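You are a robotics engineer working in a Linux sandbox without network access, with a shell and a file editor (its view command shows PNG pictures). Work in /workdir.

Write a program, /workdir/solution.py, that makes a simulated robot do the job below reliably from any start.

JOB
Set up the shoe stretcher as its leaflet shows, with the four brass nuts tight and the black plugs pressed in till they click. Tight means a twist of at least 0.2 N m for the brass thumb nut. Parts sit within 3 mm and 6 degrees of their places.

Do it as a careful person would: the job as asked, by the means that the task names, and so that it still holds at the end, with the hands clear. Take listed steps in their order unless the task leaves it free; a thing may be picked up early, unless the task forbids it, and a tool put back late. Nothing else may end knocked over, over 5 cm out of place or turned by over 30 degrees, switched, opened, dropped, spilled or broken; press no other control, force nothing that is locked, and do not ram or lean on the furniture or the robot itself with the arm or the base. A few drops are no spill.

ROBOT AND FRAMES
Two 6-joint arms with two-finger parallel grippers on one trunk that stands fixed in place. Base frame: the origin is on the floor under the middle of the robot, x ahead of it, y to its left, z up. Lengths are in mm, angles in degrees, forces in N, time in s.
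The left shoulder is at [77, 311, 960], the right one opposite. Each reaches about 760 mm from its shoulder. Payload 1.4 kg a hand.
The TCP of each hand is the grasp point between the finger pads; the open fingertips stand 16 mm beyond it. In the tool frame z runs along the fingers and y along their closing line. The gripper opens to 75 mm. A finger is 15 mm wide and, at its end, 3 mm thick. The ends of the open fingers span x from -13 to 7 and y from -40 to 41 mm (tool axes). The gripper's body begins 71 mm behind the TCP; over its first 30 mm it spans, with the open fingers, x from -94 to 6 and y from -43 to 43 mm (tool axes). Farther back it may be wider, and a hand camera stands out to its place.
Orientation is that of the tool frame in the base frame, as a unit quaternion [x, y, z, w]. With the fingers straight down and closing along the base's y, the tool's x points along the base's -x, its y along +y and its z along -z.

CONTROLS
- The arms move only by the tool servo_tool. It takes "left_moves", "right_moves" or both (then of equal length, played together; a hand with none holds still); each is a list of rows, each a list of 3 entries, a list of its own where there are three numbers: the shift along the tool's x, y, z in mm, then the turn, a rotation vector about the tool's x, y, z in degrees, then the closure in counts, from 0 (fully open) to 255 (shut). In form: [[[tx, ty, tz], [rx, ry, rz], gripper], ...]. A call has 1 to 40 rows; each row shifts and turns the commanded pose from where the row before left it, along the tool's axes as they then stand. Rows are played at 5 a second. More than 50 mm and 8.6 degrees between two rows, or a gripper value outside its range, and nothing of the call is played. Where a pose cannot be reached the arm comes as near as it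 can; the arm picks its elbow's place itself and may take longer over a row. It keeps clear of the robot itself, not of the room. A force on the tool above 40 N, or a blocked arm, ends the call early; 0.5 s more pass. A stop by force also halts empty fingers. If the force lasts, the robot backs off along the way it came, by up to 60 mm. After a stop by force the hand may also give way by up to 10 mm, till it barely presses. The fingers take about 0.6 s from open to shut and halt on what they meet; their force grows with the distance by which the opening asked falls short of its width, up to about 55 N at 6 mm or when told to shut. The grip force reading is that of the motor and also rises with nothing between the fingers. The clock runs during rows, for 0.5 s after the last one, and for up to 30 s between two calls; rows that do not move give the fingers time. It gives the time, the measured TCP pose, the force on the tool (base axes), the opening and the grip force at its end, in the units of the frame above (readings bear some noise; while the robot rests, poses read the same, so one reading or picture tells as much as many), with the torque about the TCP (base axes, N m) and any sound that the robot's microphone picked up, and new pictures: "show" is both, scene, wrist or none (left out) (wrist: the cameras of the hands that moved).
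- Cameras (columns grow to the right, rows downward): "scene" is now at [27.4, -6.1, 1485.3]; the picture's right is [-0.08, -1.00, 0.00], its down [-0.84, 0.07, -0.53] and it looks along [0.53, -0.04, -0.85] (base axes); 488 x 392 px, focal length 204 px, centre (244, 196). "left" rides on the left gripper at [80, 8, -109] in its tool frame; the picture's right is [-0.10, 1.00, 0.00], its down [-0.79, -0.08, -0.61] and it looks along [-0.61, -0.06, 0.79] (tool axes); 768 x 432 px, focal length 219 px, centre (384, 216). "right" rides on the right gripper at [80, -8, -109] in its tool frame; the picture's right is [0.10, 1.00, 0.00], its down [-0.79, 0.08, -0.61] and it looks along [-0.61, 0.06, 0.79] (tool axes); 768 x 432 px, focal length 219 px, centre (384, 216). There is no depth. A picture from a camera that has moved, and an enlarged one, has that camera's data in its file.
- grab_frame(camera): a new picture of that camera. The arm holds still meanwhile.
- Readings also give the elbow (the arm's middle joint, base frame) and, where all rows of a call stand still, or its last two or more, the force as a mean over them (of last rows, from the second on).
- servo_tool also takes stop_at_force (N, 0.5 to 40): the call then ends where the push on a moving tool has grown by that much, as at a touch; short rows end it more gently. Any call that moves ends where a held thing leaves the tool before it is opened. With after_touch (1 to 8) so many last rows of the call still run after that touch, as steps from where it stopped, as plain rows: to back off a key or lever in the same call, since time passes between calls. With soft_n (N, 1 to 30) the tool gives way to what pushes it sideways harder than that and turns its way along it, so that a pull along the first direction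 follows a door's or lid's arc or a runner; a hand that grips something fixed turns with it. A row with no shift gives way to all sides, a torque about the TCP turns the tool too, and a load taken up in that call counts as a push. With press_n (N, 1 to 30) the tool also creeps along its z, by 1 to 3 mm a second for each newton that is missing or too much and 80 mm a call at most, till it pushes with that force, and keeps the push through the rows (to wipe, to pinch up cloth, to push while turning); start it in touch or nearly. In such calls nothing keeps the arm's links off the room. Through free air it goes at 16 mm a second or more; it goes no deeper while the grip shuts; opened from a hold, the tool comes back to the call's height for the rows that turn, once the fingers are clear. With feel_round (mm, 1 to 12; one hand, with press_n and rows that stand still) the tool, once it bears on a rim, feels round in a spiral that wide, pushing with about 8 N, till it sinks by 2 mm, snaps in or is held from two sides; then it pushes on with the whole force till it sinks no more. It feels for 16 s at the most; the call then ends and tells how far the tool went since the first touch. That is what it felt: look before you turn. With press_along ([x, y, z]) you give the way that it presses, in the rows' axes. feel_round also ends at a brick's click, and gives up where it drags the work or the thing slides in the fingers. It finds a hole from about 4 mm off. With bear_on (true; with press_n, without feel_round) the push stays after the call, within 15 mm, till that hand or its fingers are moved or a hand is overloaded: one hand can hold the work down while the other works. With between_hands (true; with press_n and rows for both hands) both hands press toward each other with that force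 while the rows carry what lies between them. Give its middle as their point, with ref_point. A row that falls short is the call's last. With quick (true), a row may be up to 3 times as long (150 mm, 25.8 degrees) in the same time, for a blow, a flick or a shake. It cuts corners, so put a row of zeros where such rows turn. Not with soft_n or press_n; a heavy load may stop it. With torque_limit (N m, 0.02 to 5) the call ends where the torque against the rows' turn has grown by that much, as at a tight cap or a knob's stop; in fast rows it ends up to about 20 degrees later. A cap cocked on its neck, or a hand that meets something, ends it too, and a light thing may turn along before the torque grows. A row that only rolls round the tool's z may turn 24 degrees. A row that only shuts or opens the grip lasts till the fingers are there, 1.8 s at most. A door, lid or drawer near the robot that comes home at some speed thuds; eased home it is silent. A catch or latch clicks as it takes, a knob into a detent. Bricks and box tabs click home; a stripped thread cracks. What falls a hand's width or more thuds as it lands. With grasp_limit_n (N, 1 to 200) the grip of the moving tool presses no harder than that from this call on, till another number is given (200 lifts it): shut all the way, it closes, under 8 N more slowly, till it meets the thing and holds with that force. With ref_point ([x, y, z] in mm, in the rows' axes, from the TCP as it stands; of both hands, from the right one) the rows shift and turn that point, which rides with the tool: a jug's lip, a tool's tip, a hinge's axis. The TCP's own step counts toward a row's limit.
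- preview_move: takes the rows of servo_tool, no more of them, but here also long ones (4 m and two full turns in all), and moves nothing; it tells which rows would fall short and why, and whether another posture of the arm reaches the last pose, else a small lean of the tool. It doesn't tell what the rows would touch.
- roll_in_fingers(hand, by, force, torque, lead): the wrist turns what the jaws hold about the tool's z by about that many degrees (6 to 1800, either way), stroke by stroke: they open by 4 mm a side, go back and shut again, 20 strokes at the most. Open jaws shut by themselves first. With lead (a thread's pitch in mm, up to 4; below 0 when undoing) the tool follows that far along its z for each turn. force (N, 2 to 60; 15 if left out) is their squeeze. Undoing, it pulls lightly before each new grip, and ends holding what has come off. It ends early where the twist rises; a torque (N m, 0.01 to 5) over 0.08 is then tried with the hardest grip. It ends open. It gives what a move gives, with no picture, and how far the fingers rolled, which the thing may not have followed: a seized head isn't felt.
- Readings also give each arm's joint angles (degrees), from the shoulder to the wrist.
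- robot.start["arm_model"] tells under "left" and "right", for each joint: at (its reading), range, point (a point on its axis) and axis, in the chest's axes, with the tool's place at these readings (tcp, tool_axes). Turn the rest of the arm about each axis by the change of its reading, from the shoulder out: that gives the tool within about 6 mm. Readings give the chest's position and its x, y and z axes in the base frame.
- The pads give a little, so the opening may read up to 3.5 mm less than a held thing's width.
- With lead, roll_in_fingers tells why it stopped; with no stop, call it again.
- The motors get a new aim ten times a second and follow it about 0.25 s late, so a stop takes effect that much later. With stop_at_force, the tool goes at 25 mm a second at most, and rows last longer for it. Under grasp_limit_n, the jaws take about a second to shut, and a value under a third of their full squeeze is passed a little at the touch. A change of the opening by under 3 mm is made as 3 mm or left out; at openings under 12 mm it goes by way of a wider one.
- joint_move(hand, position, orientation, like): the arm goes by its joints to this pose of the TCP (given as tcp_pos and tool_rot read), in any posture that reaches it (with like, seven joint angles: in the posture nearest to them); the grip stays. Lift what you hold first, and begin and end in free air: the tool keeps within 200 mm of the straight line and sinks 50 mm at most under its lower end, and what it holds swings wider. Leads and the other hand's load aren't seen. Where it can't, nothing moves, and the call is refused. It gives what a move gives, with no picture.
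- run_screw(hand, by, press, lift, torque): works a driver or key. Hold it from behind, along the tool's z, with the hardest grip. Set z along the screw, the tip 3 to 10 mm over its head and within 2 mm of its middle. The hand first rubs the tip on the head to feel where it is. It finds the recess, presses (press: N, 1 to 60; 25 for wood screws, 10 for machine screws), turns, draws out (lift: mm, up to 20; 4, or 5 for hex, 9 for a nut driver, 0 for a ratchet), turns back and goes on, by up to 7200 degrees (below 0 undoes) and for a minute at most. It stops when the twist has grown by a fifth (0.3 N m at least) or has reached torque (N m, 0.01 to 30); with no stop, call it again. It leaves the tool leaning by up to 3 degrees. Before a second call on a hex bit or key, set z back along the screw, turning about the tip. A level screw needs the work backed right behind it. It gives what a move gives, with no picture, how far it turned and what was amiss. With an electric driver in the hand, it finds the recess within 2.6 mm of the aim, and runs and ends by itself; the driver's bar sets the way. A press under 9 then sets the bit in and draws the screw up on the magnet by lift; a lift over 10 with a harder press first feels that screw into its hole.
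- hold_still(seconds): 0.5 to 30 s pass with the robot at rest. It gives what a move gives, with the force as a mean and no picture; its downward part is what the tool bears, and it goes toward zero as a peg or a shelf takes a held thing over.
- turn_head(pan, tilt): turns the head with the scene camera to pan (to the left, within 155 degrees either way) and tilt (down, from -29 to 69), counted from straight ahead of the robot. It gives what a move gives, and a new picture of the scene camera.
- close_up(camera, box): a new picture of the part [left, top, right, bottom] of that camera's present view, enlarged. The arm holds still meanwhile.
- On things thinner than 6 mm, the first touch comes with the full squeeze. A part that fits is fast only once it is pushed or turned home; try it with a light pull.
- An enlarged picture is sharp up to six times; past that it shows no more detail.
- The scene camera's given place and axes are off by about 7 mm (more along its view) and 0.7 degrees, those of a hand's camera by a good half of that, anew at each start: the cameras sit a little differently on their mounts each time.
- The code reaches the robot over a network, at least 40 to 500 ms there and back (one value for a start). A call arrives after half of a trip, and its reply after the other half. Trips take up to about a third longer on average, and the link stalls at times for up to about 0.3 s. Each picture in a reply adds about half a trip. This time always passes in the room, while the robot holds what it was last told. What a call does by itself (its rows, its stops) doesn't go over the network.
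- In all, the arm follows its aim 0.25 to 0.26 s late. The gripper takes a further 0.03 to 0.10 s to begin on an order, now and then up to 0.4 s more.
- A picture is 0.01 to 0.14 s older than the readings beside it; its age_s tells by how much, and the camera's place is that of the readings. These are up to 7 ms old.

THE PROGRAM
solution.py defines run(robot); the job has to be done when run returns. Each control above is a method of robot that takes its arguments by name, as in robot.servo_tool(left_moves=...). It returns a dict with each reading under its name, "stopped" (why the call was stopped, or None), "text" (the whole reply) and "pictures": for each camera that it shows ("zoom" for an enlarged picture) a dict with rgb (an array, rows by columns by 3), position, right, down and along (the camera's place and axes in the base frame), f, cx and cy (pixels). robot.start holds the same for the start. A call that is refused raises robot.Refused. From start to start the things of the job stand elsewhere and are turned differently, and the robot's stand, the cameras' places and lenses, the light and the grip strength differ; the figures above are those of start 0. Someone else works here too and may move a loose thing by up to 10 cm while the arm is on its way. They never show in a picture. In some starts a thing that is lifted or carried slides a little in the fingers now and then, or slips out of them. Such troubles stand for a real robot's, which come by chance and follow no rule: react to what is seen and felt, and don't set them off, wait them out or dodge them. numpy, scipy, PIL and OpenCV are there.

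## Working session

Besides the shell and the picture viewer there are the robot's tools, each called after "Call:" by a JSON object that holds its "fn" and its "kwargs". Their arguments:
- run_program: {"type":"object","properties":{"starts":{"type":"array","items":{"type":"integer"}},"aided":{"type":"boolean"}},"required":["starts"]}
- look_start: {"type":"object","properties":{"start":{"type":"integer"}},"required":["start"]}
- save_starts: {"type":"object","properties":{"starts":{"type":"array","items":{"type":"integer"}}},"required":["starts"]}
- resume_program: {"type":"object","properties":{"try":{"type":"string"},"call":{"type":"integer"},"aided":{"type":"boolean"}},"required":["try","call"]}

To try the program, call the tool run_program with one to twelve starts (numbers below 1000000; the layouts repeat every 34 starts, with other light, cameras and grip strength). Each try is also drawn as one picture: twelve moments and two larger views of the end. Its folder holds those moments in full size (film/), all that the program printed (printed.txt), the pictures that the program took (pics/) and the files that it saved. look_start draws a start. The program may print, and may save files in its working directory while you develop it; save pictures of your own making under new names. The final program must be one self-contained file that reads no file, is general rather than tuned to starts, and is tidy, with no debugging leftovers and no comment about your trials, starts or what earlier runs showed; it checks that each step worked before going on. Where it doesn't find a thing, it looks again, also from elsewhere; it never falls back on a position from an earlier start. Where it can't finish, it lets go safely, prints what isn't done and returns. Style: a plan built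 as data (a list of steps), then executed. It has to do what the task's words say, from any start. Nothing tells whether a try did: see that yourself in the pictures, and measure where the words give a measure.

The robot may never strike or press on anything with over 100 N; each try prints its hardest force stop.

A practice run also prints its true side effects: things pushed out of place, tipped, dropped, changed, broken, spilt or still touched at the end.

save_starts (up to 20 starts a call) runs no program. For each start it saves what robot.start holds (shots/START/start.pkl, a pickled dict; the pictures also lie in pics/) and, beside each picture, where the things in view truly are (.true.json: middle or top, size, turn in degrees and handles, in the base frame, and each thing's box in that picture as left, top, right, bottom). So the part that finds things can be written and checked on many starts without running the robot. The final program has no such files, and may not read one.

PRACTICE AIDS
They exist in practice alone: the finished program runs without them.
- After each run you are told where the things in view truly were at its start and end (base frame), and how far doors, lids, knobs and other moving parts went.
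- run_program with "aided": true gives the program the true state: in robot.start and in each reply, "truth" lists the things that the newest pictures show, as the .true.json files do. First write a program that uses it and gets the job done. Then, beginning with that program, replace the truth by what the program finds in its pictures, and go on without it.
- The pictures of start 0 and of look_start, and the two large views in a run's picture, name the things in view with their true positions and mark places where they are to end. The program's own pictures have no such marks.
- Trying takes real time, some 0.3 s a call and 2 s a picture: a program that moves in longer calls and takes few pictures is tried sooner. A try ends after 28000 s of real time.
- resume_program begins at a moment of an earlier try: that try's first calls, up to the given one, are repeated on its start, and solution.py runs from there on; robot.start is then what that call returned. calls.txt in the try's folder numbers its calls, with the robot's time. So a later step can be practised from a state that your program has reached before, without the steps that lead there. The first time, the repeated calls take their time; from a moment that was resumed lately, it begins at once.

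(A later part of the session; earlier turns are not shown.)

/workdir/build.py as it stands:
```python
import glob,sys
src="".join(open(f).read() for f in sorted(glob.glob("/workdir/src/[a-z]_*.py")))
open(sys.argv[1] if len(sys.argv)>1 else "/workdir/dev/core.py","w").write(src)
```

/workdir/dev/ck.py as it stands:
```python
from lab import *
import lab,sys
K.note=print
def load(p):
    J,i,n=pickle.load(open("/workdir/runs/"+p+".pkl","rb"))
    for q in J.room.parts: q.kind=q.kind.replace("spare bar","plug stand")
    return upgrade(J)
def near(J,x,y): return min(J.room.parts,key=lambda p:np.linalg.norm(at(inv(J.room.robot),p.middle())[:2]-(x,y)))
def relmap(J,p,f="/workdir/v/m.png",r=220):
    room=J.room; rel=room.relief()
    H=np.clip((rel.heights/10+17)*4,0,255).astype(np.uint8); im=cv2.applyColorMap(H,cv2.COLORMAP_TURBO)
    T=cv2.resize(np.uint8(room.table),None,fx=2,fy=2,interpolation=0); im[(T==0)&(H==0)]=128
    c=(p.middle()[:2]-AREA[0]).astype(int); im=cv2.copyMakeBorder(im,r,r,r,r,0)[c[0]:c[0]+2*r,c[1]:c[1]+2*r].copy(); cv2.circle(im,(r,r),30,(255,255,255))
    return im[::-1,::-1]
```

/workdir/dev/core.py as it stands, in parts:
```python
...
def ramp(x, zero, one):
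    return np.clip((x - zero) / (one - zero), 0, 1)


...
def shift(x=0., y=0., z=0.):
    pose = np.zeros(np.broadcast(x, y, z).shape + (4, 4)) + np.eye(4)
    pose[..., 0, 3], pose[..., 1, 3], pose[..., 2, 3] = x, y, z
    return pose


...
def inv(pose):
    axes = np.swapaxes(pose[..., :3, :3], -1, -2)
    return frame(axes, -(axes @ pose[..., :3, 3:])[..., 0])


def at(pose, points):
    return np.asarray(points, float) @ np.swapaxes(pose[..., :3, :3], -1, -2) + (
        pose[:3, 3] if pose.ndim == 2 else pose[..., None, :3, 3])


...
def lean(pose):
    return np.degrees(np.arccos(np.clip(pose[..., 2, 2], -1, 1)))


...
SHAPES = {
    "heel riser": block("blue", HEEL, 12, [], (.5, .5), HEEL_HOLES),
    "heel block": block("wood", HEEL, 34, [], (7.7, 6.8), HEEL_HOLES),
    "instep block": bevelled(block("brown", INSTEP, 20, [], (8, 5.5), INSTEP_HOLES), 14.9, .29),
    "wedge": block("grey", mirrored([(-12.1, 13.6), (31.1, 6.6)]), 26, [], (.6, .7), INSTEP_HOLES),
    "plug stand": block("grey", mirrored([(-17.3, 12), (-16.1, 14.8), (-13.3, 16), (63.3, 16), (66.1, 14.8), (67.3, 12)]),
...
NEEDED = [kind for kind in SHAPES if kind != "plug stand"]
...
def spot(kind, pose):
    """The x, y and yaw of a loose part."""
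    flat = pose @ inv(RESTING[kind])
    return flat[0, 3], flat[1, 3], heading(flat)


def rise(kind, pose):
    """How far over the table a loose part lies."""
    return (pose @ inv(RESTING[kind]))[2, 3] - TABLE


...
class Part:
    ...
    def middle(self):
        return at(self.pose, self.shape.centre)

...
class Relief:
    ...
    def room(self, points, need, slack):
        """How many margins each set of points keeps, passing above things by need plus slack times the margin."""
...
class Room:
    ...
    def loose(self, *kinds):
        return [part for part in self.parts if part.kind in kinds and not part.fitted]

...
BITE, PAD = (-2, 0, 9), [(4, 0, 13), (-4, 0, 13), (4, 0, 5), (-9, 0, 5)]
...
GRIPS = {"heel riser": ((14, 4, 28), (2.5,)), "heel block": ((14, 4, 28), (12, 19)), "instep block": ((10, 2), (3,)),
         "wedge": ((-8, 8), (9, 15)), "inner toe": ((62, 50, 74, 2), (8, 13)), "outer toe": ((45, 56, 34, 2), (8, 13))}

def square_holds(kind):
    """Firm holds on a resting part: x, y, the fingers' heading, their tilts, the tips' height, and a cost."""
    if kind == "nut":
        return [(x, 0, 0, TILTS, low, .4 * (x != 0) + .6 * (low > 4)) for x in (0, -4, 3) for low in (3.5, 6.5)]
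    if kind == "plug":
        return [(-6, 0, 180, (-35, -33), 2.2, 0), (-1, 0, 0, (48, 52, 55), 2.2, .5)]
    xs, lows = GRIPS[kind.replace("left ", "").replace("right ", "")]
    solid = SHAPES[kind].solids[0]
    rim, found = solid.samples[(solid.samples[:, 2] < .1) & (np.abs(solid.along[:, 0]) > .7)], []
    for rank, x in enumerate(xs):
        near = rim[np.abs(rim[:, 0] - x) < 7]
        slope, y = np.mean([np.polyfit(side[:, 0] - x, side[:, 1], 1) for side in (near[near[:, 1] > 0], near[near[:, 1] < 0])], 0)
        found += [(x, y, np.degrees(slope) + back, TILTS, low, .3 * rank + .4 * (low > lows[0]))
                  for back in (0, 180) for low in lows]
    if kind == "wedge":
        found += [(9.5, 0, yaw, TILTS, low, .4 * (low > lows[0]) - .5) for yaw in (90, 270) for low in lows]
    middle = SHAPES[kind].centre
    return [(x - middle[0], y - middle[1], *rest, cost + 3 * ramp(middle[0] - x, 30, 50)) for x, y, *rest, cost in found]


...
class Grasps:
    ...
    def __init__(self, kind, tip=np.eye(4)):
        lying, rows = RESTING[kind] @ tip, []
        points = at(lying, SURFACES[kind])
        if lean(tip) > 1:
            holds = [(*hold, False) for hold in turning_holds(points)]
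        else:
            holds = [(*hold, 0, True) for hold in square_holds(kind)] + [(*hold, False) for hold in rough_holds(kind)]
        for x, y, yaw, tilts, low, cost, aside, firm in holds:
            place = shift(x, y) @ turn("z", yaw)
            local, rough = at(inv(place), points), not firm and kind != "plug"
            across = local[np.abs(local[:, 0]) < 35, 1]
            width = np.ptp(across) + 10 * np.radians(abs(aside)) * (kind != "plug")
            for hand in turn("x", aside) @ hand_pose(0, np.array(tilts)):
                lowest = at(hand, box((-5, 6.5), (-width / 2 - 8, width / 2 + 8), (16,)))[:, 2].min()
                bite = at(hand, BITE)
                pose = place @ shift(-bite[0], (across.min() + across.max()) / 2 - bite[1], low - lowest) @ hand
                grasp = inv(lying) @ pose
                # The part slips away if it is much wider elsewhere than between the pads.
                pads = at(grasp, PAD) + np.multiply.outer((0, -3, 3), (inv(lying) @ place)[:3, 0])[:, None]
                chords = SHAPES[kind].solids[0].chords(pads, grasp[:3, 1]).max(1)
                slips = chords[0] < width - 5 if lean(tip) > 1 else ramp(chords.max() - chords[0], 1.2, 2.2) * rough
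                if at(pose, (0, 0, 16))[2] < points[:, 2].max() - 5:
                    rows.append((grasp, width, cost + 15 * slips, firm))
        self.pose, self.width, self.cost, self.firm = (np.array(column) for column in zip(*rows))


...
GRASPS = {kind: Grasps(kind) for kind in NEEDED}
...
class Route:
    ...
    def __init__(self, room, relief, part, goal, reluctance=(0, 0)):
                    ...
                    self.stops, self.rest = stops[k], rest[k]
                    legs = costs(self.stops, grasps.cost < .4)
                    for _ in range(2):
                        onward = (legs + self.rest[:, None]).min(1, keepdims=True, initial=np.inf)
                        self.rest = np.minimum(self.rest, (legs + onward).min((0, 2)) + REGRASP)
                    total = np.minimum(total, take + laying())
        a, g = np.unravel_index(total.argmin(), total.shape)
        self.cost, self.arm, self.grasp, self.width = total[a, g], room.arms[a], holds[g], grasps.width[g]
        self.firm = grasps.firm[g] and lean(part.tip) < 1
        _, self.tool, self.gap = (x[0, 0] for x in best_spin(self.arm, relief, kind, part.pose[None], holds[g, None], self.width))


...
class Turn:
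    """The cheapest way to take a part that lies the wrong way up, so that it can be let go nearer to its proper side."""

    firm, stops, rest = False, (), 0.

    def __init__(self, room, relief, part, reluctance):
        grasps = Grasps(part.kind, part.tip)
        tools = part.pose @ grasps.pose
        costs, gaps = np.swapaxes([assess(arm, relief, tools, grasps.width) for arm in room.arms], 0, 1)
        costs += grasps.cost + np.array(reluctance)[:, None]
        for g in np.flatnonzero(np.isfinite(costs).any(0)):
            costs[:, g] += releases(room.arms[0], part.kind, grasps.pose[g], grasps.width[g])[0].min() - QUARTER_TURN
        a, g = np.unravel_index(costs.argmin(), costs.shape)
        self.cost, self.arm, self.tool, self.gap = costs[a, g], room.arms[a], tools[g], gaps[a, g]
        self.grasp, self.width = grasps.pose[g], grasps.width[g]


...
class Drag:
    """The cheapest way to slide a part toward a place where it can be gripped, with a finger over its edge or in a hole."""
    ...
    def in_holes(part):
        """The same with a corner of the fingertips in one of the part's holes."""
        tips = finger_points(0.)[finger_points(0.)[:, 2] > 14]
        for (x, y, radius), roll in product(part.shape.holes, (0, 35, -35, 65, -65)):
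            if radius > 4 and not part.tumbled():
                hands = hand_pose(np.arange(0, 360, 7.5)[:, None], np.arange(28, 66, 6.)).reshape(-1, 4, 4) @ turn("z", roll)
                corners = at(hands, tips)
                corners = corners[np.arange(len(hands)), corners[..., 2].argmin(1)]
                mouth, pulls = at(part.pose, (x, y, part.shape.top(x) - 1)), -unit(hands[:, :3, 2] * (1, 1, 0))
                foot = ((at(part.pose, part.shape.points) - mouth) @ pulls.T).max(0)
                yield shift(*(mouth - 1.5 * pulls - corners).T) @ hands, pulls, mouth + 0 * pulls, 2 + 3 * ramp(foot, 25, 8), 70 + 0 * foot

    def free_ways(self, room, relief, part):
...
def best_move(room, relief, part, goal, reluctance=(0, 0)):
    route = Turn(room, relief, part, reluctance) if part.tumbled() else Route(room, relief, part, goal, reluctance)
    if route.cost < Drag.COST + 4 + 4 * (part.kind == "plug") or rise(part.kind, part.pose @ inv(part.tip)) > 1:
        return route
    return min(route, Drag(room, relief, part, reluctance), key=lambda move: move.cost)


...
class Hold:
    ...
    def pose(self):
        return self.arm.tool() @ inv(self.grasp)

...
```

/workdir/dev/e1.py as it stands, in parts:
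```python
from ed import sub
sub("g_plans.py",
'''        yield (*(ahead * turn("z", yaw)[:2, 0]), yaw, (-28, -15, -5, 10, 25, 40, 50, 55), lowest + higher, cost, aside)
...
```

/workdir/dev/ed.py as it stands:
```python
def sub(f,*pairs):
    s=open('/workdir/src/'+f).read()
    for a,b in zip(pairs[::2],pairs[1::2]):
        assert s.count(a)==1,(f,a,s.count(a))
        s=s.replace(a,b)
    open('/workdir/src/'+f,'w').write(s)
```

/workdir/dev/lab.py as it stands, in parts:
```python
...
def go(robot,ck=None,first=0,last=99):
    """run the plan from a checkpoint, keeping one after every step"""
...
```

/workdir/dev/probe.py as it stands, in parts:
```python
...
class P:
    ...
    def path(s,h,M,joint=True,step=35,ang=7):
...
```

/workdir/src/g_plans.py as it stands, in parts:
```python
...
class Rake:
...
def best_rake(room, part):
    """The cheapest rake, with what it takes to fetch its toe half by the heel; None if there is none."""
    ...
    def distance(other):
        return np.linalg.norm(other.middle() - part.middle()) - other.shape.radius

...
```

```bash
cd /workdir; cat src/b_shapes.py | sed -n 1,129p; cat dev/grips.py | head -40
```

```text
# ---------------------------------------------------------------- the kit
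# The world frame is the base plate's: origin in the middle of its top, x away from the robot.
# A wooden or metal part has its origin at the foot of its rear hole and x toward its toe.

TABLE = -17.
PIN_HOLE, PLUG_HOLE = 4.45, 3.35
STRETCHER = 66.
HEEL_POST, INSTEP_POST, POST_TOP = -108., -8., 62.
DOWEL_TOP, PIN_TOP = 38.6, 16.6
INNER_PIN, OUTER_PIN = (-3., 39.), (-3., 95.)


def block(stuff, outline, height, slopes, rounding, holes, side=1):
    """A prism whose top falls off from given x on and whose upper edge is rounded."""
    def top(x):
        return height - sum(slope * np.maximum(0, x - start) for start, slope in slopes) + 0 * x

    rim = np.array(outline, float)
    ahead = unit(np.roll(rim, -1, 0) - rim)
    behind = np.roll(ahead, 1, 0)
    out = (ahead + behind)[:, ::-1] * (-1, 1) / (1 + (ahead * behind).sum(1))[:, None]
    out /= np.maximum(1, np.linalg.norm(out, axis=1, keepdims=True) / 1.5)
    layers = [np.c_[rim, 0 * rim[:, 0]]]
    for inset, drop in ((0, 1), (.3, .3), (1, 0)) if rounding[0] > 1 else ((0, 1), (1, 0)):
        ring = rim - inset * rounding[0] * out
        layers.append(np.c_[ring, top(ring[:, 0]) - drop * rounding[1]])
    return Shape([Solid(np.vstack(layers) * (1, side, 1), stuff)], [(x, side * y, r) for x, y, r in holes], top)


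def bevelled(shape, start, slope):
    """A block with its top cut off by a plane that falls from x = start on."""
    def top(x):
        return shape.top(x) - slope * np.maximum(0, x - start)

    points = shape.points
    over = points[:, 2] - shape.top(start) + slope * (points[:, 0] - start)
    above, below = over > 0, over <= 0
    part = over[above, None] / (over[above, None] - over[below])
    cut = points[above, None] + part[..., None] * (points[below] - points[above, None])
    return Shape([Solid(np.vstack([points[below], cut.reshape(-1, 3)]), shape.solids[0].stuff)], shape.holes, top)


def mirrored(half):
    return half + [(x, -y) for x, y in half[::-1] if y]


def outer_toe(side):
    outline = [(-17.3, 2), (-14.2, 11.8), (.1, 14.2), (21, 17.5), (35.5, 18.8), (50.2, 18.4), (66.5, 16),
               (78.2, 12.9), (89.9, 8.7), (100.5, 3.7), (110.8, -2.3), (123.1, -12), (129.4, -22),
               (128.6, -26.8), (101.2, -27.4), (74.4, -26.8), (59.8, -25.3), (47.1, -23.3), (19.4, -18.4),
               (-.8, -13.8), (-13.3, -7.6)]
    holes = [(0, 0, PIN_HOLE), (95, -11, PIN_HOLE), (59.3, 0, PLUG_HOLE)]
    return block("wood", outline, 26, [(70, .08), (104, .12)], (4.6, 3.1), holes, side)


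def inner_toe(side):
    outline = [(-17.2, 1), (-14.5, 6.8), (-1.1, 12.1), (19.1, 17), (46.2, 21.3), (62.7, 23.6), (75.9, 24.2),
               (100, 24.5), (123.1, 24), (135.2, 22.7), (136.2, 7.7), (128.2, -3), (117, -9.4), (106, -13.7),
               (92.6, -15.9), (79.8, -17), (69, -17.2), (54.5, -17.3), (37.8, -16.5), (9.3, -12.9), (-14.6, -9)]
    holes = [(0, 0, PIN_HOLE), (101, 5, PIN_HOLE), (67.2, .7, PLUG_HOLE)]
    return block("wood", outline, 26, [(76, .09), (92, .1)], (3.7, 2.8), holes, side)


HEEL = mirrored([(-26.1, 0), (-25.1, 9.6), (-22.3, 17), (-17.1, 22.8), (-9.4, 26.3), (0, 28.2), (11, 29),
                 (28.6, 28.9), (42.7, 28.3), (45.5, 16), (46, 0)])
INSTEP = mirrored([(-18.3, 0), (-17.5, 11.5), (-14.3, 20.9), (-8.8, 26.8), (-1.5, 29.2), (12, 28.9), (21.8, 28.1),
                   (34.9, 24.3), (42.1, 18.1), (45.6, 8.4), (46.1, 0)])
HEEL_HOLES = [(0, 0, PIN_HOLE), (24, 0, PIN_HOLE)]
INSTEP_HOLES = [(0, 0, PIN_HOLE), (22, 0, PIN_HOLE)]

SHAPES = {
    "heel riser": block("blue", HEEL, 12, [], (.5, .5), HEEL_HOLES),
    "heel block": block("wood", HEEL, 34, [], (7.7, 6.8), HEEL_HOLES),
    "instep block": bevelled(block("brown", INSTEP, 20, [], (8, 5.5), INSTEP_HOLES), 14.9, .29),
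    "wedge": block("grey", mirrored([(-12.1, 13.6), (31.1, 6.6)]), 26, [], (.6, .7), INSTEP_HOLES),
    "plug stand": block("grey", mirrored([(-17.3, 12), (-16.1, 14.8), (-13.3, 16), (63.3, 16), (66.1, 14.8), (67.3, 12)]),
                       17, [], (.6, .7), [(0, 0, 3.6), (50, 0, 3.6)]),
    "left inner toe": inner_toe(1),
    "right inner toe": inner_toe(-1),
    "left outer toe": outer_toe(1),
    "right outer toe": outer_toe(-1),
    # The plug's origin is under its head, the nut's in its lower face.
    "plug": Shape([Solid(lathe([(9.08, 0), (9.08, 7.8), (7.15, 11.25), (3.3, 12.75), (.5, 13)]), "black", 1.5),
                   Solid(lathe([(3, 0), (3, -8), (1.9, -9.1)], n=12), "black", 1.5)]),
    "nut": Shape([Solid(lathe([(13.5, 4.4), (13.5, 13.3), (12.8, 14)]), "brass", 1.5),
                  Solid(lathe([(8.2, 0), (8.2, 4.9)]), "brass", 1.5)], [(0, 0, 4.25)], lambda x: 14 + 0 * x),
}

NEEDED = [kind for kind in SHAPES if kind != "plug stand"]

PINS = [(x, side * y, top) for side in (1, -1) for x, y, top in (
    (HEEL_POST, STRETCHER, POST_TOP), (HEEL_POST + 24, STRETCHER, DOWEL_TOP),
    (INSTEP_POST, STRETCHER, POST_TOP), (INSTEP_POST + 22, STRETCHER, DOWEL_TOP),
    (*INNER_PIN, PIN_TOP), (98, 44, PIN_TOP), (*OUTER_PIN, PIN_TOP), (92, 84, PIN_TOP))]


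def base_plate():
    slab = [lathe([(15, TABLE), (15, -.7), (14.3, 0)], x, y, 16) for x in (-135, 135) for y in (-110, 110)]
    tips = [lathe([(4, top - 15)] * (top == POST_TOP) + [(3.9, top - 1.55), (3.1, top)], x, y, 16)
            for x, y, top in PINS]
    return Shape([Solid(np.vstack(slab), "red", 4)] + [Solid(tip, "steel") for tip in tips])


PLATE = base_plate()
FITTINGS = Shape([Solid(lathe([(4, 0), (4, top)], x, y, 8)) for x, y, top in PINS]
                 + [Solid(box((-58, -26), (y - 6, y + 6), (0, 12))) for y in (STRETCHER, -STRETCHER)]
                 + [Solid(lathe([(6, 0), (6, 4)], x, 0, 8)) for x in (-135, 135)])


def finger(side, gap):
    """The tip, the root and the rear wing of a finger, from sections (z, x from, x to, inside, outside)."""
    pieces = ([(16, -2.8, 5, .5, 2.2), (14.8, -4.9, 6, .1, 2.8), (4, -14.4, 6, 0, 5.3), (-13, -29.8, 5.9, .8, 7.9)],
              [(-13, -29.8, 5.9, .8, 7.9), (-33, -49, 6, 1.8, 16), (-55, -70, 6, 3, 24), (-66, -70, 6, 3, 24)],
              [(-42, -66, -50, 2, 19), (-52, -94, -50, 3, 24), (-66, -94, -50, 3, 24)])
    return [np.vstack([box((a, b), side * (gap / 2 + np.array([inside, outside])), (z,))
                       for z, a, b, inside, outside in piece]) for piece in pieces]


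PALM = box((-94, 6.5), (-42, 42), (-56, -86))


def hand_shape(gap):
    return Shape([Solid(piece) for side in (1, -1) for piece in finger(side, gap)] + [Solid(PALM)])


def fingers_shape(gap):
    return Shape([Solid(piece, "black") for side in (1, -1) for piece in finger(side, gap)[:2]])
import glob,pickle,re,sys,numpy as np,collections
sys.path.insert(0,"/workdir/dev")
from core import *
rows=[]
for d in sorted(glob.glob("/workdir/runs/0[5-9]*_start*")):
    try: N=open(d+"/notes.txt").read().split("\n"); L={r["n"]:r for r in pickle.load(open(d+"/log.pkl","rb"))}
    except Exception: continue
    last=None
    for i,l in enumerate(N):
        m=re.match(r"(\d+) route (.*) (left|right) ([\d.]+|inf) (.*) (True|False|None)$",l)
        if m: last=m
        g=re.match(r"(\d+) gripped ([\d.-]+) ([\d.]+)",l)
        if g and last and int(g[1]) in L:
            r=L[int(g[1])]; h=last[3]; T=links(SIDES[h],r["q"][h])[6]
            nxt=" ".join(N[i+1:i+3]); slip="left the tool" in nxt
            rows.append((last[2],d.split("/")[-1],int(g[1]),float(g[2]),float(g[3]),round(180-float(lean(T))),T[2,0],last[6],slip))
pickle.dump(rows,open("/tmp/grips.pkl","wb"))
for kind in sorted({r[0] for r in rows}):
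    R=[r for r in rows if r[0]==kind]; miss=[r for r in R if r[3]<5]
    print(kind,len(R),"missed",len(miss),"slip",sum(r[8] for r in R))
    for r in miss: print("     ",r[1:6],"out" if r[6]<0 else "in",r[7])
print("wedge side holds: gap,tilt")
print(sorted((r[5]*(1 if r[6]<0 else -1),r[3]) for r in rows if r[0]=="wedge" and r[4]<30))
```

```bash
cd /workdir; cat src/e_search.py
```

```text
# ---------------------------------------------------------------- finding the parts

RESTING = {kind: shift(-shape.centre[0], -shape.centre[1]) for kind, shape in SHAPES.items()}
RESTING["plug"] = shift(z=9) @ turn("y", -90) @ shift(z=-4)
STOCK = {kind: 1 if "toe" in kind else 4 if kind in ("plug", "nut") else 2 for kind in SHAPES}
CELL, SURE = 2., 1.32


def resting(kind, x, y, yaw):
    """The pose of a loose part with its middle at x, y; a plug lies with its stem along yaw."""
    return shift(x, y, TABLE) @ turn("z", yaw) @ RESTING[kind]


def spot(kind, pose):
    """The x, y and yaw of a loose part."""
    flat = pose @ inv(RESTING[kind])
    return flat[0, 3], flat[1, 3], heading(flat)


def rise(kind, pose):
    """How far over the table a loose part lies."""
    return (pose @ inv(RESTING[kind]))[2, 3] - TABLE


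def tipped(angle):
    """The pose of a plug that leans on its dome, in the frame of one that lies flat at that place."""
    pose = turn("y", -90 - angle) @ shift(z=-4)
    return inv(RESTING["plug"]) @ shift(z=-at(pose, SHAPES["plug"].points)[:, 2].min()) @ pose


DOWNS = ball(1, 0, 1200)
NEARBY = np.argsort(-DOWNS @ DOWNS.T)[:, :24]


def leaning(kind, downs):
    """The poses of a part with these directions of its own pointing down, over the origin and touching z = 0."""
    axes = unit(np.cross(downs, DOWN) + (1e-6, 0, 0)) * np.degrees(np.arccos(downs @ DOWN))[:, None]
    poses = twist(np.c_[0 * downs, axes]) @ shift(*-SHAPES[kind].centre)
    return shift(z=-at(poses, SHAPES[kind].points)[..., 2].min(-1)) @ poses


class Lies:
    """What becomes of a part that is let go with each of DOWNS, in its own frame, pointing down.

    Its middle sinks by drop, and it may end so many quarter turns from lying properly. Tips are its wrong ways of lying."""

    def __init__(self, kind):
        shape = SHAPES[kind]
        grid = box(*np.linspace(shape.points.min(0), shape.points.max(0), 24).T)
        inside = np.any([(np.c_[grid, np.ones(len(grid))] @ solid.planes.T).max(1) < 0 for solid in shape.solids], 0)
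        height = (DOWNS @ (shape.points - grid[inside].mean(0)).T).max(1)
        ends = NEARBY[np.arange(len(DOWNS)), height[NEARBY].argmin(1)]
        for _ in range(6):
            ends = ends[ends]
        upright = np.abs(DOWNS @ DOWN) if kind in ("heel riser", "wedge") else DOWNS @ DOWN
        turns = np.round(np.arccos(upright) / (np.pi / 2)) * (kind != "plug")
        self.drop, self.turns = height - height[ends], np.maximum(turns[ends], turns[ends][NEARBY].mean(1))
        downs = []
        for end in sorted(set(ends[turns[ends] > 0]), key=lambda end: -(ends == end).sum()):
            down = DOWNS[end] if kind != "nut" else np.array([np.hypot(*DOWNS[end, :2]), 0, DOWNS[end, 2]])
            if all(down @ other < .96 for other in downs):
                downs.append(down)
        self.tips = list(inv(RESTING[kind]) @ leaning(kind, np.array(downs))) if downs else []


LIES = {kind: Lies(kind) for kind in SHAPES}


def disc(radius):
    n = 2 * int(round(radius / CELL)) + 1
    return cv2.getStructuringElement(cv2.MORPH_ELLIPSE, (n, n))


def polygon(shape, corners):
    mask = np.zeros(shape, np.uint8)
    hull = cv2.convexHull(np.round(16 * corners[:, 1::-1]).astype(np.int32))
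    return cv2.fillConvexPoly(mask, hull, 1, shift=4)


class Plan:
    """A view redrawn on a level plane of the world; rows run along x and columns along y."""

    def __init__(self, view, camera, low, high, z, cover=()):
        self.low, self.z, self.eye = np.array(low, float), z, camera[:3, 3]
        x, y = np.meshgrid(*(np.arange(a, b, CELL) for a, b in zip(low, high)), indexing="ij")
        self.points = np.stack([x, y, z + 0 * x], -1)
        seen = at(inv(camera), self.points.reshape(-1, 3)).reshape(self.points.shape)
        self.rgb, self.valid = view.sample(view.pixels(seen)), view.shows(seen, 1)
        for shape, pose in cover:
            for solid in shape.solids:
                self.valid[self.valid] = ~solid.hides(inv(pose)[:3, 3], at(inv(pose), seen[self.valid]), 1.)
        self.colourless = ramp(tones(self.rgb)[1], .11, .05)

    def cells(self, points):
        """Where world points appear in the plan."""
        ray = points - self.eye
        return (self.eye[:2] + ray[..., :2] * (self.z - self.eye[2]) / np.minimum(ray[..., 2:], -1) - self.low) / CELL

    def contrast(self, brightness):
        """How much lighter each cell is than its wider surroundings, as a logarithm."""
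        light = np.where(self.valid, np.log(brightness + 8), 0).astype(np.float32)
        ground = cv2.morphologyEx(cv2.medianBlur(light, 3), cv2.MORPH_CLOSE, np.ones((31, 31), np.uint8))
        return light - cv2.blur(cv2.morphologyEx(ground, cv2.MORPH_OPEN, np.ones((21, 21), np.uint8)), (9, 9))

    def likeness(self, stuff):
        if stuff == "black":
            on_colour = 1 - cv2.blur(self.colourless, (21, 21))
            return ramp(self.contrast(self.rgb.max(-1)) - .45 * on_colour, -.5, -1.) * self.colourless
        if stuff == "grey":
            return ramp(np.abs(self.contrast(self.rgb.min(-1))), .06, .2) * self.colourless
        return likeness(stuff, self.rgb)

    def pits(self):
        light = np.log(self.rgb.sum(-1) + 24)
        return ramp(cv2.morphologyEx(light, cv2.MORPH_BLACKHAT, disc(8)), .25, .8) * self.valid


def spins_freely(kind, tip):
    return kind == "nut" and abs(tip[2, 2]) > .9


def suggest(view, camera, kind, tip, low, high, cover):
    """Rough flat poses with their middles between low and high where the view looks like this part, tipped so."""
    shape = SHAPES[kind]
    stuff, reach = shape.solids[0].stuff, shape.radius + 30
    top = TABLE + (9 if kind == "plug" else at(RESTING[kind] @ tip, shape.points)[:, 2].max())
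    plan = Plan(view, camera, np.subtract(low, reach), np.add(high, reach), top, cover)
    like, pits = plan.likeness(stuff) * plan.valid, plan.pits().astype(np.float32)
    like = np.where(plan.valid, like, .3).astype(np.float32)
    if stuff == "grey" and tip[2, 2] > .9:
        seeds = cv2.dilate(np.uint8((pits > .5) & (cv2.blur(plan.colourless, (11, 11)) > .8)),
                           disc(5.5 + np.abs(shape.holes[:, 0] - shape.centre[0]).max()))
    else:
        seeds = cv2.morphologyEx(np.uint8(like > .5), cv2.MORPH_OPEN, disc(4))
        if stuff == "black":
            seeds &= 1 - cv2.dilate(cv2.erode(seeds, disc(22)), disc(26))
        seeds = cv2.dilate(seeds, disc(6))
    half, found = int(reach / CELL), []
    seeds[:half], seeds[-half:], seeds[:, :half], seeds[:, -half:] = 0, 0, 0, 0
    for rows, columns in ndimage.find_objects(ndimage.label(seeds)[0]):
        around = slice(rows.start - half, rows.stop + half), slice(columns.start - half, columns.stop + half)
        middle = plan.points[rows, columns].mean((0, 1))
        yaws = np.arange(0, 360, 360 if spins_freely(kind, tip) else 5 if "toe" in kind else 10)
        scores = []
        for yaw in yaws:
            pose = resting(kind, *middle[:2], yaw) @ tip
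            rims = shape.rims(at(inv(pose), plan.eye))
            origin, size = plan.cells(middle) - half, (2 * half + 1,) * 2
            pieces = [polygon(size, plan.cells(at(pose, solid.points)) - origin) for solid in shape.solids]
            body = np.max(pieces, 0)
            holes = sum((polygon(size, plan.cells(at(pose, rim[0] - rim[2])) - origin) for rim in rims), 0 * body)
            ring = cv2.dilate(body, disc(6)) - cv2.dilate(body, disc(2))
            weights = (body > holes) / body.sum() - .7 * ring / ring.sum()
            score = cv2.matchTemplate(like[around], weights.astype(np.float32), cv2.TM_CCORR)
            if rims:
                weights = holes / holes.sum() - 3 * (body > cv2.dilate(holes, disc(2))) / body.sum()
                score += (.9 if stuff == "grey" else .3) * cv2.matchTemplate(pits[around], weights.astype(np.float32), cv2.TM_CCORR)
            scores.append(score * seeds[rows, columns])
        scores = np.array(scores)
        peaks = scores == ndimage.maximum_filter(scores, (7, 9, 9), mode=("wrap", "nearest", "nearest"))
        peaks = np.argwhere(peaks & (scores > max(.5, scores.max() - .3)))
        for k, i, j in sorted(peaks, key=lambda peak: -scores[tuple(peak)])[:8]:
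            found.append((scores[k, i, j], resting(kind, *plan.points[rows, columns][i, j, :2], yaws[k])))
    return found


def settle(view, camera, kind, flat, cover, widths=(5, 3, 1.5, 1), tip=np.eye(4)):
    """Fits a part that rests on the table, or raised on other things; gives its flat pose in the world and the fit."""
    raised = rise(kind, flat) > 1
    if kind == "plug":
        up, slant = 1.5 if raised else .5, .4
    else:
        up, slant = (4, 10) if raised else (1, 3) if lean(tip) > 1 else (.5, .4)
    doubt = carried(spread(5, 5, up, slant, slant, .01 if spins_freely(kind, tip) else 10), RESTING[kind] @ tip)
    fit = track(view, SHAPES[kind], inv(camera) @ flat @ tip, doubt, cover, widths)
    flat = camera @ fit.pose @ inv(tip)
    return flat if raised else resting(kind, *spot(kind, flat)), fit


class Part:
    """A part of the kit. Tip is how it leans from lying flat; a plug is ambiguous until its two ends are told apart."""

    def __init__(self, kind, pose, tip=np.eye(4), merit=1.):
        self.kind, self.pose, self.tip, self.merit = kind, pose, tip, merit
        self.fitted, self.ambiguous = False, kind == "plug"

    @property
    def shape(self):
        return SHAPES[self.kind]

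    def middle(self):
        return at(self.pose, self.shape.centre)

    def tumbled(self):
        return self.kind != "plug" and lean(self.tip) > 1

    def echoes(self, other, eye):
        """Whether the two could be one and the same thing to a camera at eye."""
        aside = np.linalg.norm(np.cross(unit(self.middle() - eye), other.middle() - eye))
        return self.shape.solids[0].stuff == other.shape.solids[0].stuff and aside < min(.6 * self.shape.radius, 15)

    def overlaps(self, other):
        return any((solid.planes @ np.append(at(inv(a.pose), b.middle()), 1)).max() < 5
                   for a, b in ((self, other), (other, self)) for solid in a.shape.solids)


def ways_to_lie(kinds, upset=()):
    """Each kind flat on the table, and those that may have fallen in any way and on other things too: kind, tip and rises."""
    return [*((kind, np.eye(4), (0, 9, 17, 29, 43) if kind in upset else (0,)) for kind in kinds),
            *((kind, tip, (0, 17)) for kind in kinds if kind in upset for tip in LIES[kind].tips)]


def find_parts(view, camera, ways, low, high, cover=(), known=(), supported=None):
    """The parts that the view shows lying in these ways, besides the known ones; the surest first."""
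    def new(part, others):
        return not any(part.overlaps(other) or part.echoes(other, camera[:3, 3]) for other in others)

    found, kept = [], []
    for kind, tip, rises in ways:
        for (score, flat), height in product(suggest(view, camera, kind, tip, low, high, cover), rises):
            ray = camera[:3, 3] - at(flat @ tip, SHAPES[kind].centre)
            flat = shift(*ray * height / ray[2]) @ flat
            if new(Part(kind, flat @ tip), known):
                widths = (9, 6, 4, 3, 1.5, 1) if height or lean(tip) > 1 else (5, 3, 1.5, 1)
                flat, fit = settle(view, camera, kind, flat, cover, widths, tip)
                unusual = .12 * (height > 0) + .1 * (lean(tip) > 1)
                found.append(Part(kind, flat @ tip, tip, fit.share + .5 * fit.holes + .5 * min(score, 1) - unusual))
    for part in sorted(filter(supported, found), key=lambda part: -part.merit):
        if new(part, [*known, *kept]):
            kept.append(part)
    return kept


def find_plate(view, height=757.):
    """The pose of the base plate in the head's camera, or None."""
    plan = Plan(view, view.given, (150, -500), (850, 500), height)
    red = cv2.morphologyEx(np.uint8(plan.valid * plan.likeness("red") > .5), cv2.MORPH_OPEN, disc(10))
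    labels, count = ndimage.label(red)
    if not count:
        return None
    cells = plan.points[labels == np.bincount(labels.ravel())[1:].argmax() + 1][:, :2]
    (x, y), _, angle = cv2.minAreaRect(cells.astype(np.float32))
    guess = inv(view.given) @ shift(x, y, height) @ turn("z", (angle + 45) % 90 - 45)
    fit = track(view, PLATE, guess, spread(15, 15, 15, .7, .7, 3), (), (14, 9, 6, 3, 1.5, 1))
    return fit.pose if fit.share > .5 else None
```

```bash
cd /workdir; cat > /tmp/e.py <<'EOF'
import sys; sys.path.insert(0,"/workdir/dev")
from ed import sub
sub("e_search.py","            if rims:\n","            if holes.any():\n")
sub("g_plans.py",
"""                pads = at(grasp, PAD) + np.multiply.outer((0, -3, 3), (inv(lying) @ place)[:3, 0])[:, None]
                chords = SHAPES[kind].solids[0].chords(pads, grasp[:3, 1]).max(1)
                slips = chords[0] < width - 5 if lean(tip) > 1 else ramp(chords.max() - chords[0], 1.2, 2.2) * rough
""",
"""                level = (inv(lying) @ place)[:3, 0]
                pads = at(grasp, PAD) + 3 * np.array([0 * level, -level, level, grasp[:3, 2]])[:, None]
                here, *beside, beyond = SHAPES[kind].solids[0].chords(pads, grasp[:3, 1]).max(1)
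                slips = here < width - 5 if lean(tip) > 1 else (ramp(max(beside) - here, 1.2, 2.2) * rough
                                                                + ramp(beyond - here, .45, .65) * (kind == "wedge"))
""",
'''"inner toe": ((62, 50, 74, 2), (8, 13)), "outer toe": ((45, 56, 34, 2), (8, 13))}''',
'''"inner toe": ((62, 50, 74, 6), (8, 13)), "outer toe": ((45, 56, 34, 6), (8, 13))}''',
"""                  for back in (0, 180) for low in lows]
    if kind == "wedge":""",
"""                  for back in (0, 180) for low in lows[:1 if SHAPES[kind].centre[0] - x > 30 else 2]]
    if kind == "wedge":""",
"""        self.firm = grasps.firm[g] and lean(part.tip) < 1
""",
"""        self.firm, self.take = grasps.firm[g] and lean(part.tip) < 1, take.min()
""",
"""    firm, stops, rest = False, (), 0.
""",
"""    firm, stops, rest, take = False, (), 0., np.inf
""",
"""    if route.cost < Drag.COST + 4 + 4 * (part.kind == "plug") or rise(part.kind, part.pose @ inv(part.tip)) > 1:
""",
"""    if route.take < 6 or route.cost < Drag.COST + 4 + 4 * (part.kind == "plug") or rise(part.kind, part.pose @ inv(part.tip)) > 1:
""",
"""                yield shift(*(mouth - 1.5 * pulls - corners).T) @ hands, pulls, mouth + 0 * pulls, 2 + 3 * ramp(foot, 25, 8), 70 + 0 * foot
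""",
"""                costs = 2 + 3 * ramp(foot, 25, 8) + 3 * (abs(roll) > 50)
                yield shift(*(mouth - 1.5 * pulls - corners).T) @ hands, pulls, mouth + 0 * pulls, costs, 70 + 0 * foot
""")
EOF
python3 /tmp/e.py; python3 build.py; cd dev; python3 -c "
from core import *
for k in ('wedge','left outer toe','left inner toe','instep block'):
    g=GRASPS[k]; print(k,SHAPES[k].centre,len(g.cost),g.firm.sum(),(g.cost[g.firm]>8).sum(),(g.cost>8).sum())
g=GRASPS['wedge']
for p,c,w in zip(g.pose[g.firm],g.cost[g.firm],g.width[g.firm]):
    if c>3: print(np.round(p[:3,2],2),np.round(p[:3,3]),round(c,1),round(w))
"
```

```text
wedge [ 9.5  0.  13. ] 2552 216 29 1185
left outer toe [56.05 -4.3  13.  ] 1196 252 0 2
left inner toe [59.5  3.6 13. ] 1196 252 0 0
instep block [13.9  0.  10. ] 1720 72 0 270
[ 0.26  0.   -0.97] [-12.   0.  26.] 15.0 27
[ 0.34  0.   -0.94] [-13.   0.  26.] 15.0 27
[-0.5   0.   -0.87] [-5.  0. 31.] 3.1 27
[ 0.26  0.   -0.97] [-12.   0.  32.] 15.4 27
[ 0.34  0.   -0.94] [-13.   0.  32.] 15.4 27
[-0.64  0.   -0.77] [-1. -0. 25.] 13.1 27
[-0.71  0.   -0.71] [-0. -0. 25.] 15.0 27
[-0.77  0.   -0.64] [ 0. -0. 24.] 15.0 27
[-0.82  0.   -0.57] [ 1. -0. 24.] 15.0 27
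[-0.64  0.   -0.77] [-1. -0. 31.] 13.5 27
[-0.71  0.   -0.71] [-0. -0. 31.] 15.4 27
[-0.77  0.   -0.64] [ 0. -0. 30.] 15.4 27
[-0.82  0.   -0.57] [ 1. -0. 30.] 15.4 27
[-0.5   0.   -0.87] [11.  0. 25.] 3.0 27
[-0.5   0.   -0.87] [11.  0. 31.] 3.4 27
[ 0.34  0.   -0.94] [ 3.  0. 32.] 8.5 27
[ 0.42  0.   -0.91] [ 2.  0. 32.] 15.7 27
[-0.42  0.   -0.91] [14. -0. 26.] 15.3 27
[-0.5   0.   -0.87] [14. -0. 26.] 11.0 27
[-0.57  0.   -0.82] [15. -0. 26.] 8.4 27
[-0.64  0.   -0.77] [15. -0. 25.] 13.4 27
[-0.71  0.   -0.71] [16. -0. 25.] 15.3 27
[-0.77  0.   -0.64] [16. -0. 24.] 15.3 27
[-0.82  0.   -0.57] [17. -0. 24.] 15.3 27
[-0.  0. -1.] [10. -0. 31.] 15.7 27
[-0.09  0.   -1.  ] [11. -0. 32.] 15.7 27
[-0.17  0.   -0.98] [12. -0. 32.] 15.7 27
[-0.5   0.   -0.87] [14. -0. 32.] 3.4 27
[-0.57  0.   -0.82] [15. -0. 32.] 8.8 27
[-0.64  0.   -0.77] [15. -0. 31.] 13.8 27
[-0.71  0.   -0.71] [16. -0. 31.] 15.7 27
[-0.77  0.   -0.64] [16. -0. 30.] 15.7 27
[-0.82  0.   -0.57] [17. -0. 30.] 15.7 27
```

```bash
cd /workdir; cat > /tmp/e.py <<'EOF'
import sys; sys.path.insert(0,"/workdir/dev")
from ed import sub
sub("g_plans.py",
"""                level = (inv(lying) @ place)[:3, 0]
                pads = at(grasp, PAD) + 3 * np.array([0 * level, -level, level, grasp[:3, 2]])[:, None]
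                here, *beside, beyond = SHAPES[kind].solids[0].chords(pads, grasp[:3, 1]).max(1)
                slips = here < width - 5 if lean(tip) > 1 else (ramp(max(beside) - here, 1.2, 2.2) * rough
                                                                + ramp(beyond - here, .45, .65) * (kind == "wedge"))
""",
"""                pads = at(grasp, PAD) + np.multiply.outer((0, -3, 3), (inv(lying) @ place)[:3, 0])[:, None]
                chords = SHAPES[kind].solids[0].chords(pads, grasp[:3, 1]).max(1)
                slips = chords[0] < width - 5 if lean(tip) > 1 else ramp(chords.max() - chords[0], 1.2, 2.2) * rough
                # The wedge is squeezed out of fingers that point toward its wide end.
                slips = max(slips, ramp(-grasp[0, 2], .46, .67) * (kind == "wedge"))
""")
EOF
python3 /tmp/e.py; python3 build.py; cat > solution.py <<'EOF'
import sys; sys.path.insert(0,"/workdir/dev")
from lab import *
def run(robot):
    go(robot,"062_start35/ck/s3",first=4,last=4)
EOF
cd dev; cat > /tmp/t.py <<'EOF'
from ck import *
J=load("062_start35/ck/s3"); room=J.room
for p in room.parts: print(p.kind, at(inv(room.robot),p.middle()), [round(a.distance(p.middle())) for a in J.arms], round(spot(p.kind,p.pose)[2]))
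part=max(room.loose(*NEEDED),key=lambda p:min(a.distance(p.middle()) for a in J.arms))
t=time.time(); r=best_rake(room,part); print(time.time()-t, r.cost, r.toe.kind, [m.kind for m in r.met], r.way, len(r.path))
cv2.imwrite("/workdir/v/m.png",cv2.resize(relmap(J,part,r=330),None,fx=1.3,fy=1.3))
EOF
PYTHONPATH=. python3 /tmp/t.py
```

```text
Traceback (most recent call last):
  File "/tmp/t.py", line 1, in <module>
    from ck import *
  File "/workdir/dev/ck.py", line 1, in <module>
    from lab import *
  File "/workdir/dev/lab.py", line 4, in <module>
    import core as K, numpy as np, cv2, pickle, copy, time, traceback
  File "/workdir/dev/core.py", line 4, in <module>
    import cv2
ModuleNotFoundError: No module named 'cv2'
```

```bash
cd /workdir/dev; cp /tmp/t.py t37.py; python3 t37.py
```

```text
heel block [348.9 222.  757. ] [317, 613] 74
heel block [ 564.3 -356.3  757. ] [842, 543] 87
instep block [ 725.9 -289.1  750. ] [905, 701] 115
plug stand [ 431.2 -316.6  748.5] [733, 407] 0
plug stand [431.3 388.8 748.5] [397, 798] 0
instep block [348.  458.6 750. ] [341, 823] 85
left outer toe [590.1 272.  753. ] [548, 803] -7
right outer toe [ 507.  -230.7  753. ] [708, 487] 7
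heel riser [326.9  -9.9 746. ] [424, 417] -90
heel riser [ 446.3 -128.4  746. ] [592, 455] -71
plug [334.4 154.9 749. ] [328, 549] -92
nut [ 373.2 -199.5  747. ] [603, 362] 0
plug [ 785.7 -369.3  749. ] [1003, 765] 46
nut [ 320.5 -233.4  747. ] [605, 303] 0
nut [461.7 175.5 747. ] [438, 644] 0
wedge [ 754.2 -212.3  753. ] [879, 735] 173
nut [379.7 310.9 747. ] [336, 705] 0
plug [680.  366.4 749. ] [640, 933] -97
wedge [466.2 282.8 753. ] [424, 730] 133
plug [ 394.8 -266.6  749. ] [671, 372] 59
left inner toe [584.5 193.8 753. ] [552, 745] 8
right inner toe [ 593.8 -122.7  753. ] [697, 596] -11
1.4831278324127197 43.69858696633733 right outer toe ['heel block', 'instep block', 'wedge'] [-45.4 120.9   0. ] 27
```

View /workdir/v/m.png

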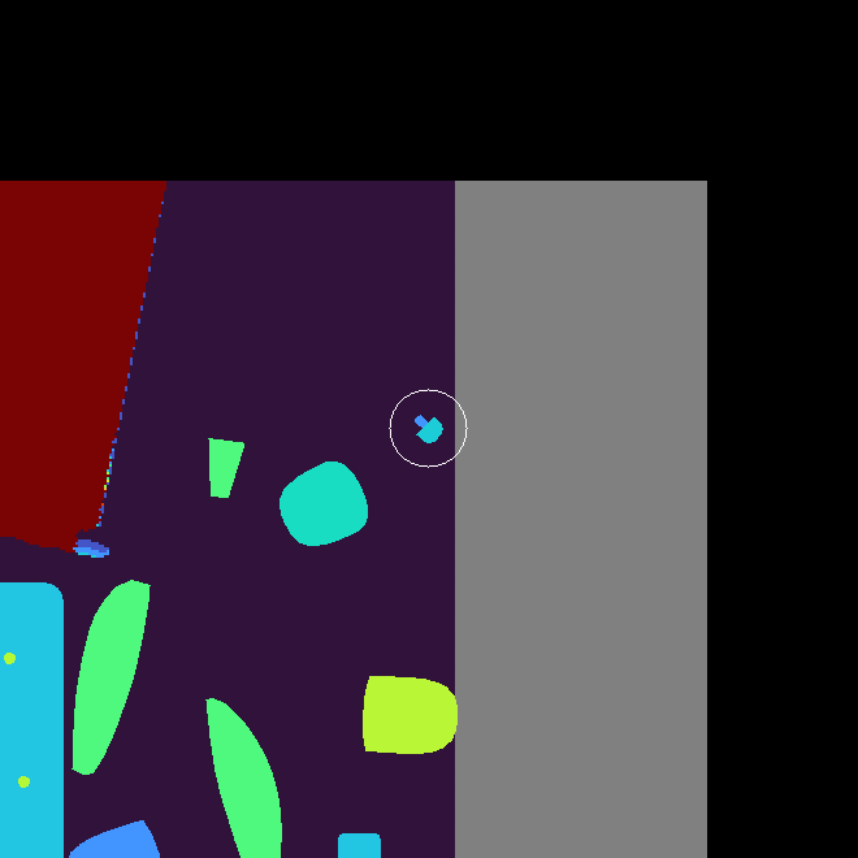

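Call:
{"fn": "resume_program", "kwargs": {"try": "062_start35", "call": 51}}

```text
start 35: the program ran to its end; ended at 364 s after 118 calls; force stops 0; side effects: none; picture: runs/068_start35/film.png
truly, at the start (base frame, mm): left outer toe half middle [598.0, 266.0, 753.0], turned -98.0 degrees; left inner toe half middle [592.0, 187.0, 753.0], turned -83.0 degrees; spreader wedge middle [474.0, 276.0, 753.0], turned 43.0 degrees; instep block middle [355.0, 452.0, 750.0], turned -5.0 degrees; heel riser middle [335.0, -16.0, 746.0], turned 180.0 degrees; heel block middle [357.0, 216.0, 757.0], turned -16.0 degrees; right outer toe half middle [515.0, -236.0, 753.0], turned -83.0 degrees; right inner toe half middle [601.0, -128.0, 753.0], turned -100.0 degrees; spreader wedge middle [761.0, -218.0, 753.0], turned 83.0 degrees; instep block middle [733.0, -294.0, 750.0], turned 24.0 degrees; heel riser middle [454.0, -134.0, 746.0], turned -161.0 degrees; heel block middle [572.0, -362.0, 757.0], turned -3.0 degrees; pressure plug middle [342.0, 149.0, 749.0], turned 177.0 degrees; pressure plug middle [687.0, 360.0, 749.0], turned 82.0 degrees; brass thumb nut middle [387.0, 304.0, 747.0], turned -24.0 degrees; brass thumb nut middle [469.0, 169.0, 747.0], turned 61.0 degrees
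truly, at the end (base frame, mm): left outer toe half middle [598.0, 266.0, 753.0], turned -98.0 degrees; left inner toe half middle [592.0, 187.0, 753.0], turned -83.0 degrees; spreader wedge middle [474.0, 276.0, 753.0], turned 43.0 degrees; instep block middle [355.0, 452.0, 750.0], turned -5.0 degrees; heel riser middle [335.0, -16.0, 746.0], turned 180.0 degrees; heel block middle [357.0, 216.0, 757.0], turned -16.0 degrees; right outer toe half middle [670.0, -318.0, 753.0], turned -49.0 degrees; right inner toe half middle [601.0, -128.0, 753.0], turned -100.0 degrees; spreader wedge middle [775.0, -256.0, 761.0], turned 70.0 degrees; instep block middle [437.0, 227.0, 750.0], turned 30.0 degrees; heel riser middle [454.0, -134.0, 746.0], turned -161.0 degrees; heel block middle [357.0, -144.0, 757.0], turned 30.0 degrees; pressure plug middle [687.0, 360.0, 749.0], turned 82.0 degrees; brass thumb nut middle [387.0, 304.0, 747.0], turned -24.0 degrees; brass thumb nut middle [469.0, 169.0, 747.0], turned 61.0 degrees; pressure plug middle [403.0, -272.0, 749.0], turned 151.0 degrees
rake in what lies out of reach: the wedge is not seen where it was
DONE
```

```bash
cd /workdir; grep -v "sink\|rival\| held " runs/068_start35/notes.txt | cut -c1-200
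```

```text
52 travel missed [12.7 -2.6 -3.   0.   2.9  0.3]
55 loose plug 0.91 0.91 4.79 0.00 [ 0.3 -3.   1.6]
55 route heel block right 4.10 None False
58 loose heel block 1.00 1.00 6.07 0.00 [ 0.4 -3.2 -0.1]
58 route heel block right 4.10 None False
62 gripped 58.30 60.09
63 set down 0.28 0.48 [-164. -172.  120.]
65 laid [ 0.7  3.8  2.5 -0.7 -0.1  0.3] [-0.2 -1.4  5.4]
67 route instep block right 18.60 [-45.   0.   0.] None
70 loose instep block 0.94 1.00 6.20 0.00 [ 0.2 -3.7 -0.2]
70 route instep block right 18.63 [-45.   0.   0.] None
72 travel missed [  0.7 -16.8  -2.4   2.    0.3  -0.2]
78 drag from [-0.8  1.3 -2.2] [-11.1   0.8   4.4]
79 dragged None [-45.8  -0.   -0.2] [ 8.6 -0.  -1.4]
80 route instep block right 8.86 None False
83 loose instep block 0.97 1.00 4.35 0.00 [ 3.2 -0.8  0.3]
83 route instep block right 8.86 None False
87 gripped 62.60 64.40
88 set down 2.96 3.96 [-86. 194. 120.]
90 laid [ 2.3  1.7  1.9 -0.2  0.1 -0.1] [-0.9 -0.8  3.1]
92 route wedge right 22.29 [-67.6 -18.1   0. ] None
95 loose wedge 0.91 1.00 4.16 0.00 [-2.1 -0.3  0.4]
95 route wedge right 22.27 [-67.6 -18.1   0. ] None
102 drag from [-0.3 -0.4 -1.3] [-11.5  -2.1   3.7]
103 dragged None [-81.4 -14.6 -23.8] [ 7.8  2.2 -3.3]
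104 route wedge right 11.39 None False
107 loose wedge 0.07 0.00 0.35 0.00 [  2.7  -0.3 -11.2]
109 loose wedge 0.04 0.00 0.23 0.00 [ 2.7 -1.7 -0.3]
110 round [(1.0, 0, array([68.6, 13.5,  0. ])), (0.82, 0, array([40.5, 12.6,  0. ])), (0.74, 0, array([  81.7, -127.1,    0. ]))]
111 loose wedge 0.22 0.20 1.34 0.00 [-0.3 -0.1  0.5]
111 TROUBLE rake in what lies out of reach the wedge is not seen where it was
126 newcomers lost [ 222.9 -249.6]
128 loose plug 0.94 0.94 4.98 0.00 [ 0.3 -2.7 -0.4]
128 route right outer toe right 18.24 None True
131 loose right outer toe 0.96 0.83 2.46 0.00 [ 2.1 -1.5  0.3]
131 route right outer toe right 18.24 None True
135 gripped 32.60 40.25
137 fit cost 2.48
137 set down 1.68 1.68 [  -8. -266.   20.]
139 laid [ 4.1  1.5  2.1 -0.2  0.6  0.2] [-3.7  1.1  4.5]
143 loose plug 0.94 0.94 4.85 0.00 [-2.1  0.8 -0.2]
143 route right outer toe right 18.71 None True
146 loose right outer toe 0.92 0.83 2.36 0.00 [1.  1.1 0.1]
146 route right outer toe right 18.71 None True
150 gripped 32.90 40.25
152 fit cost 3.33
155 raked None [ 7.1 -9.3 -2.6] [-2.8  0.2  1.3]
156 set down 1.43 1.43 [ 146. -356.   40.]
157 travel missed [13.8  8.9  2.7 -0.6  1.8  1.8]
160 laid [ 2.1  1.1  3.1 -0.3  0.2  0.3] [-8.1  2.9  3.1]
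163 travel missed [24.2  2.  15.2 -0.3  2.8 -0.4]
166 loose plug 0.17 0.17 0.99 0.00 [   8.5    3.9 -164.6]
167 round [(1.79, 0, array([-99.7,  55. ,  -0.1]))]
168 loose plug 0.94 0.94 4.80 30.00 [  -1.4   -0.7 -180.5]
168 STEP 4 rake in what lies out of reach True clock 354 cpu 25
168 CHECKPOINT s4
```

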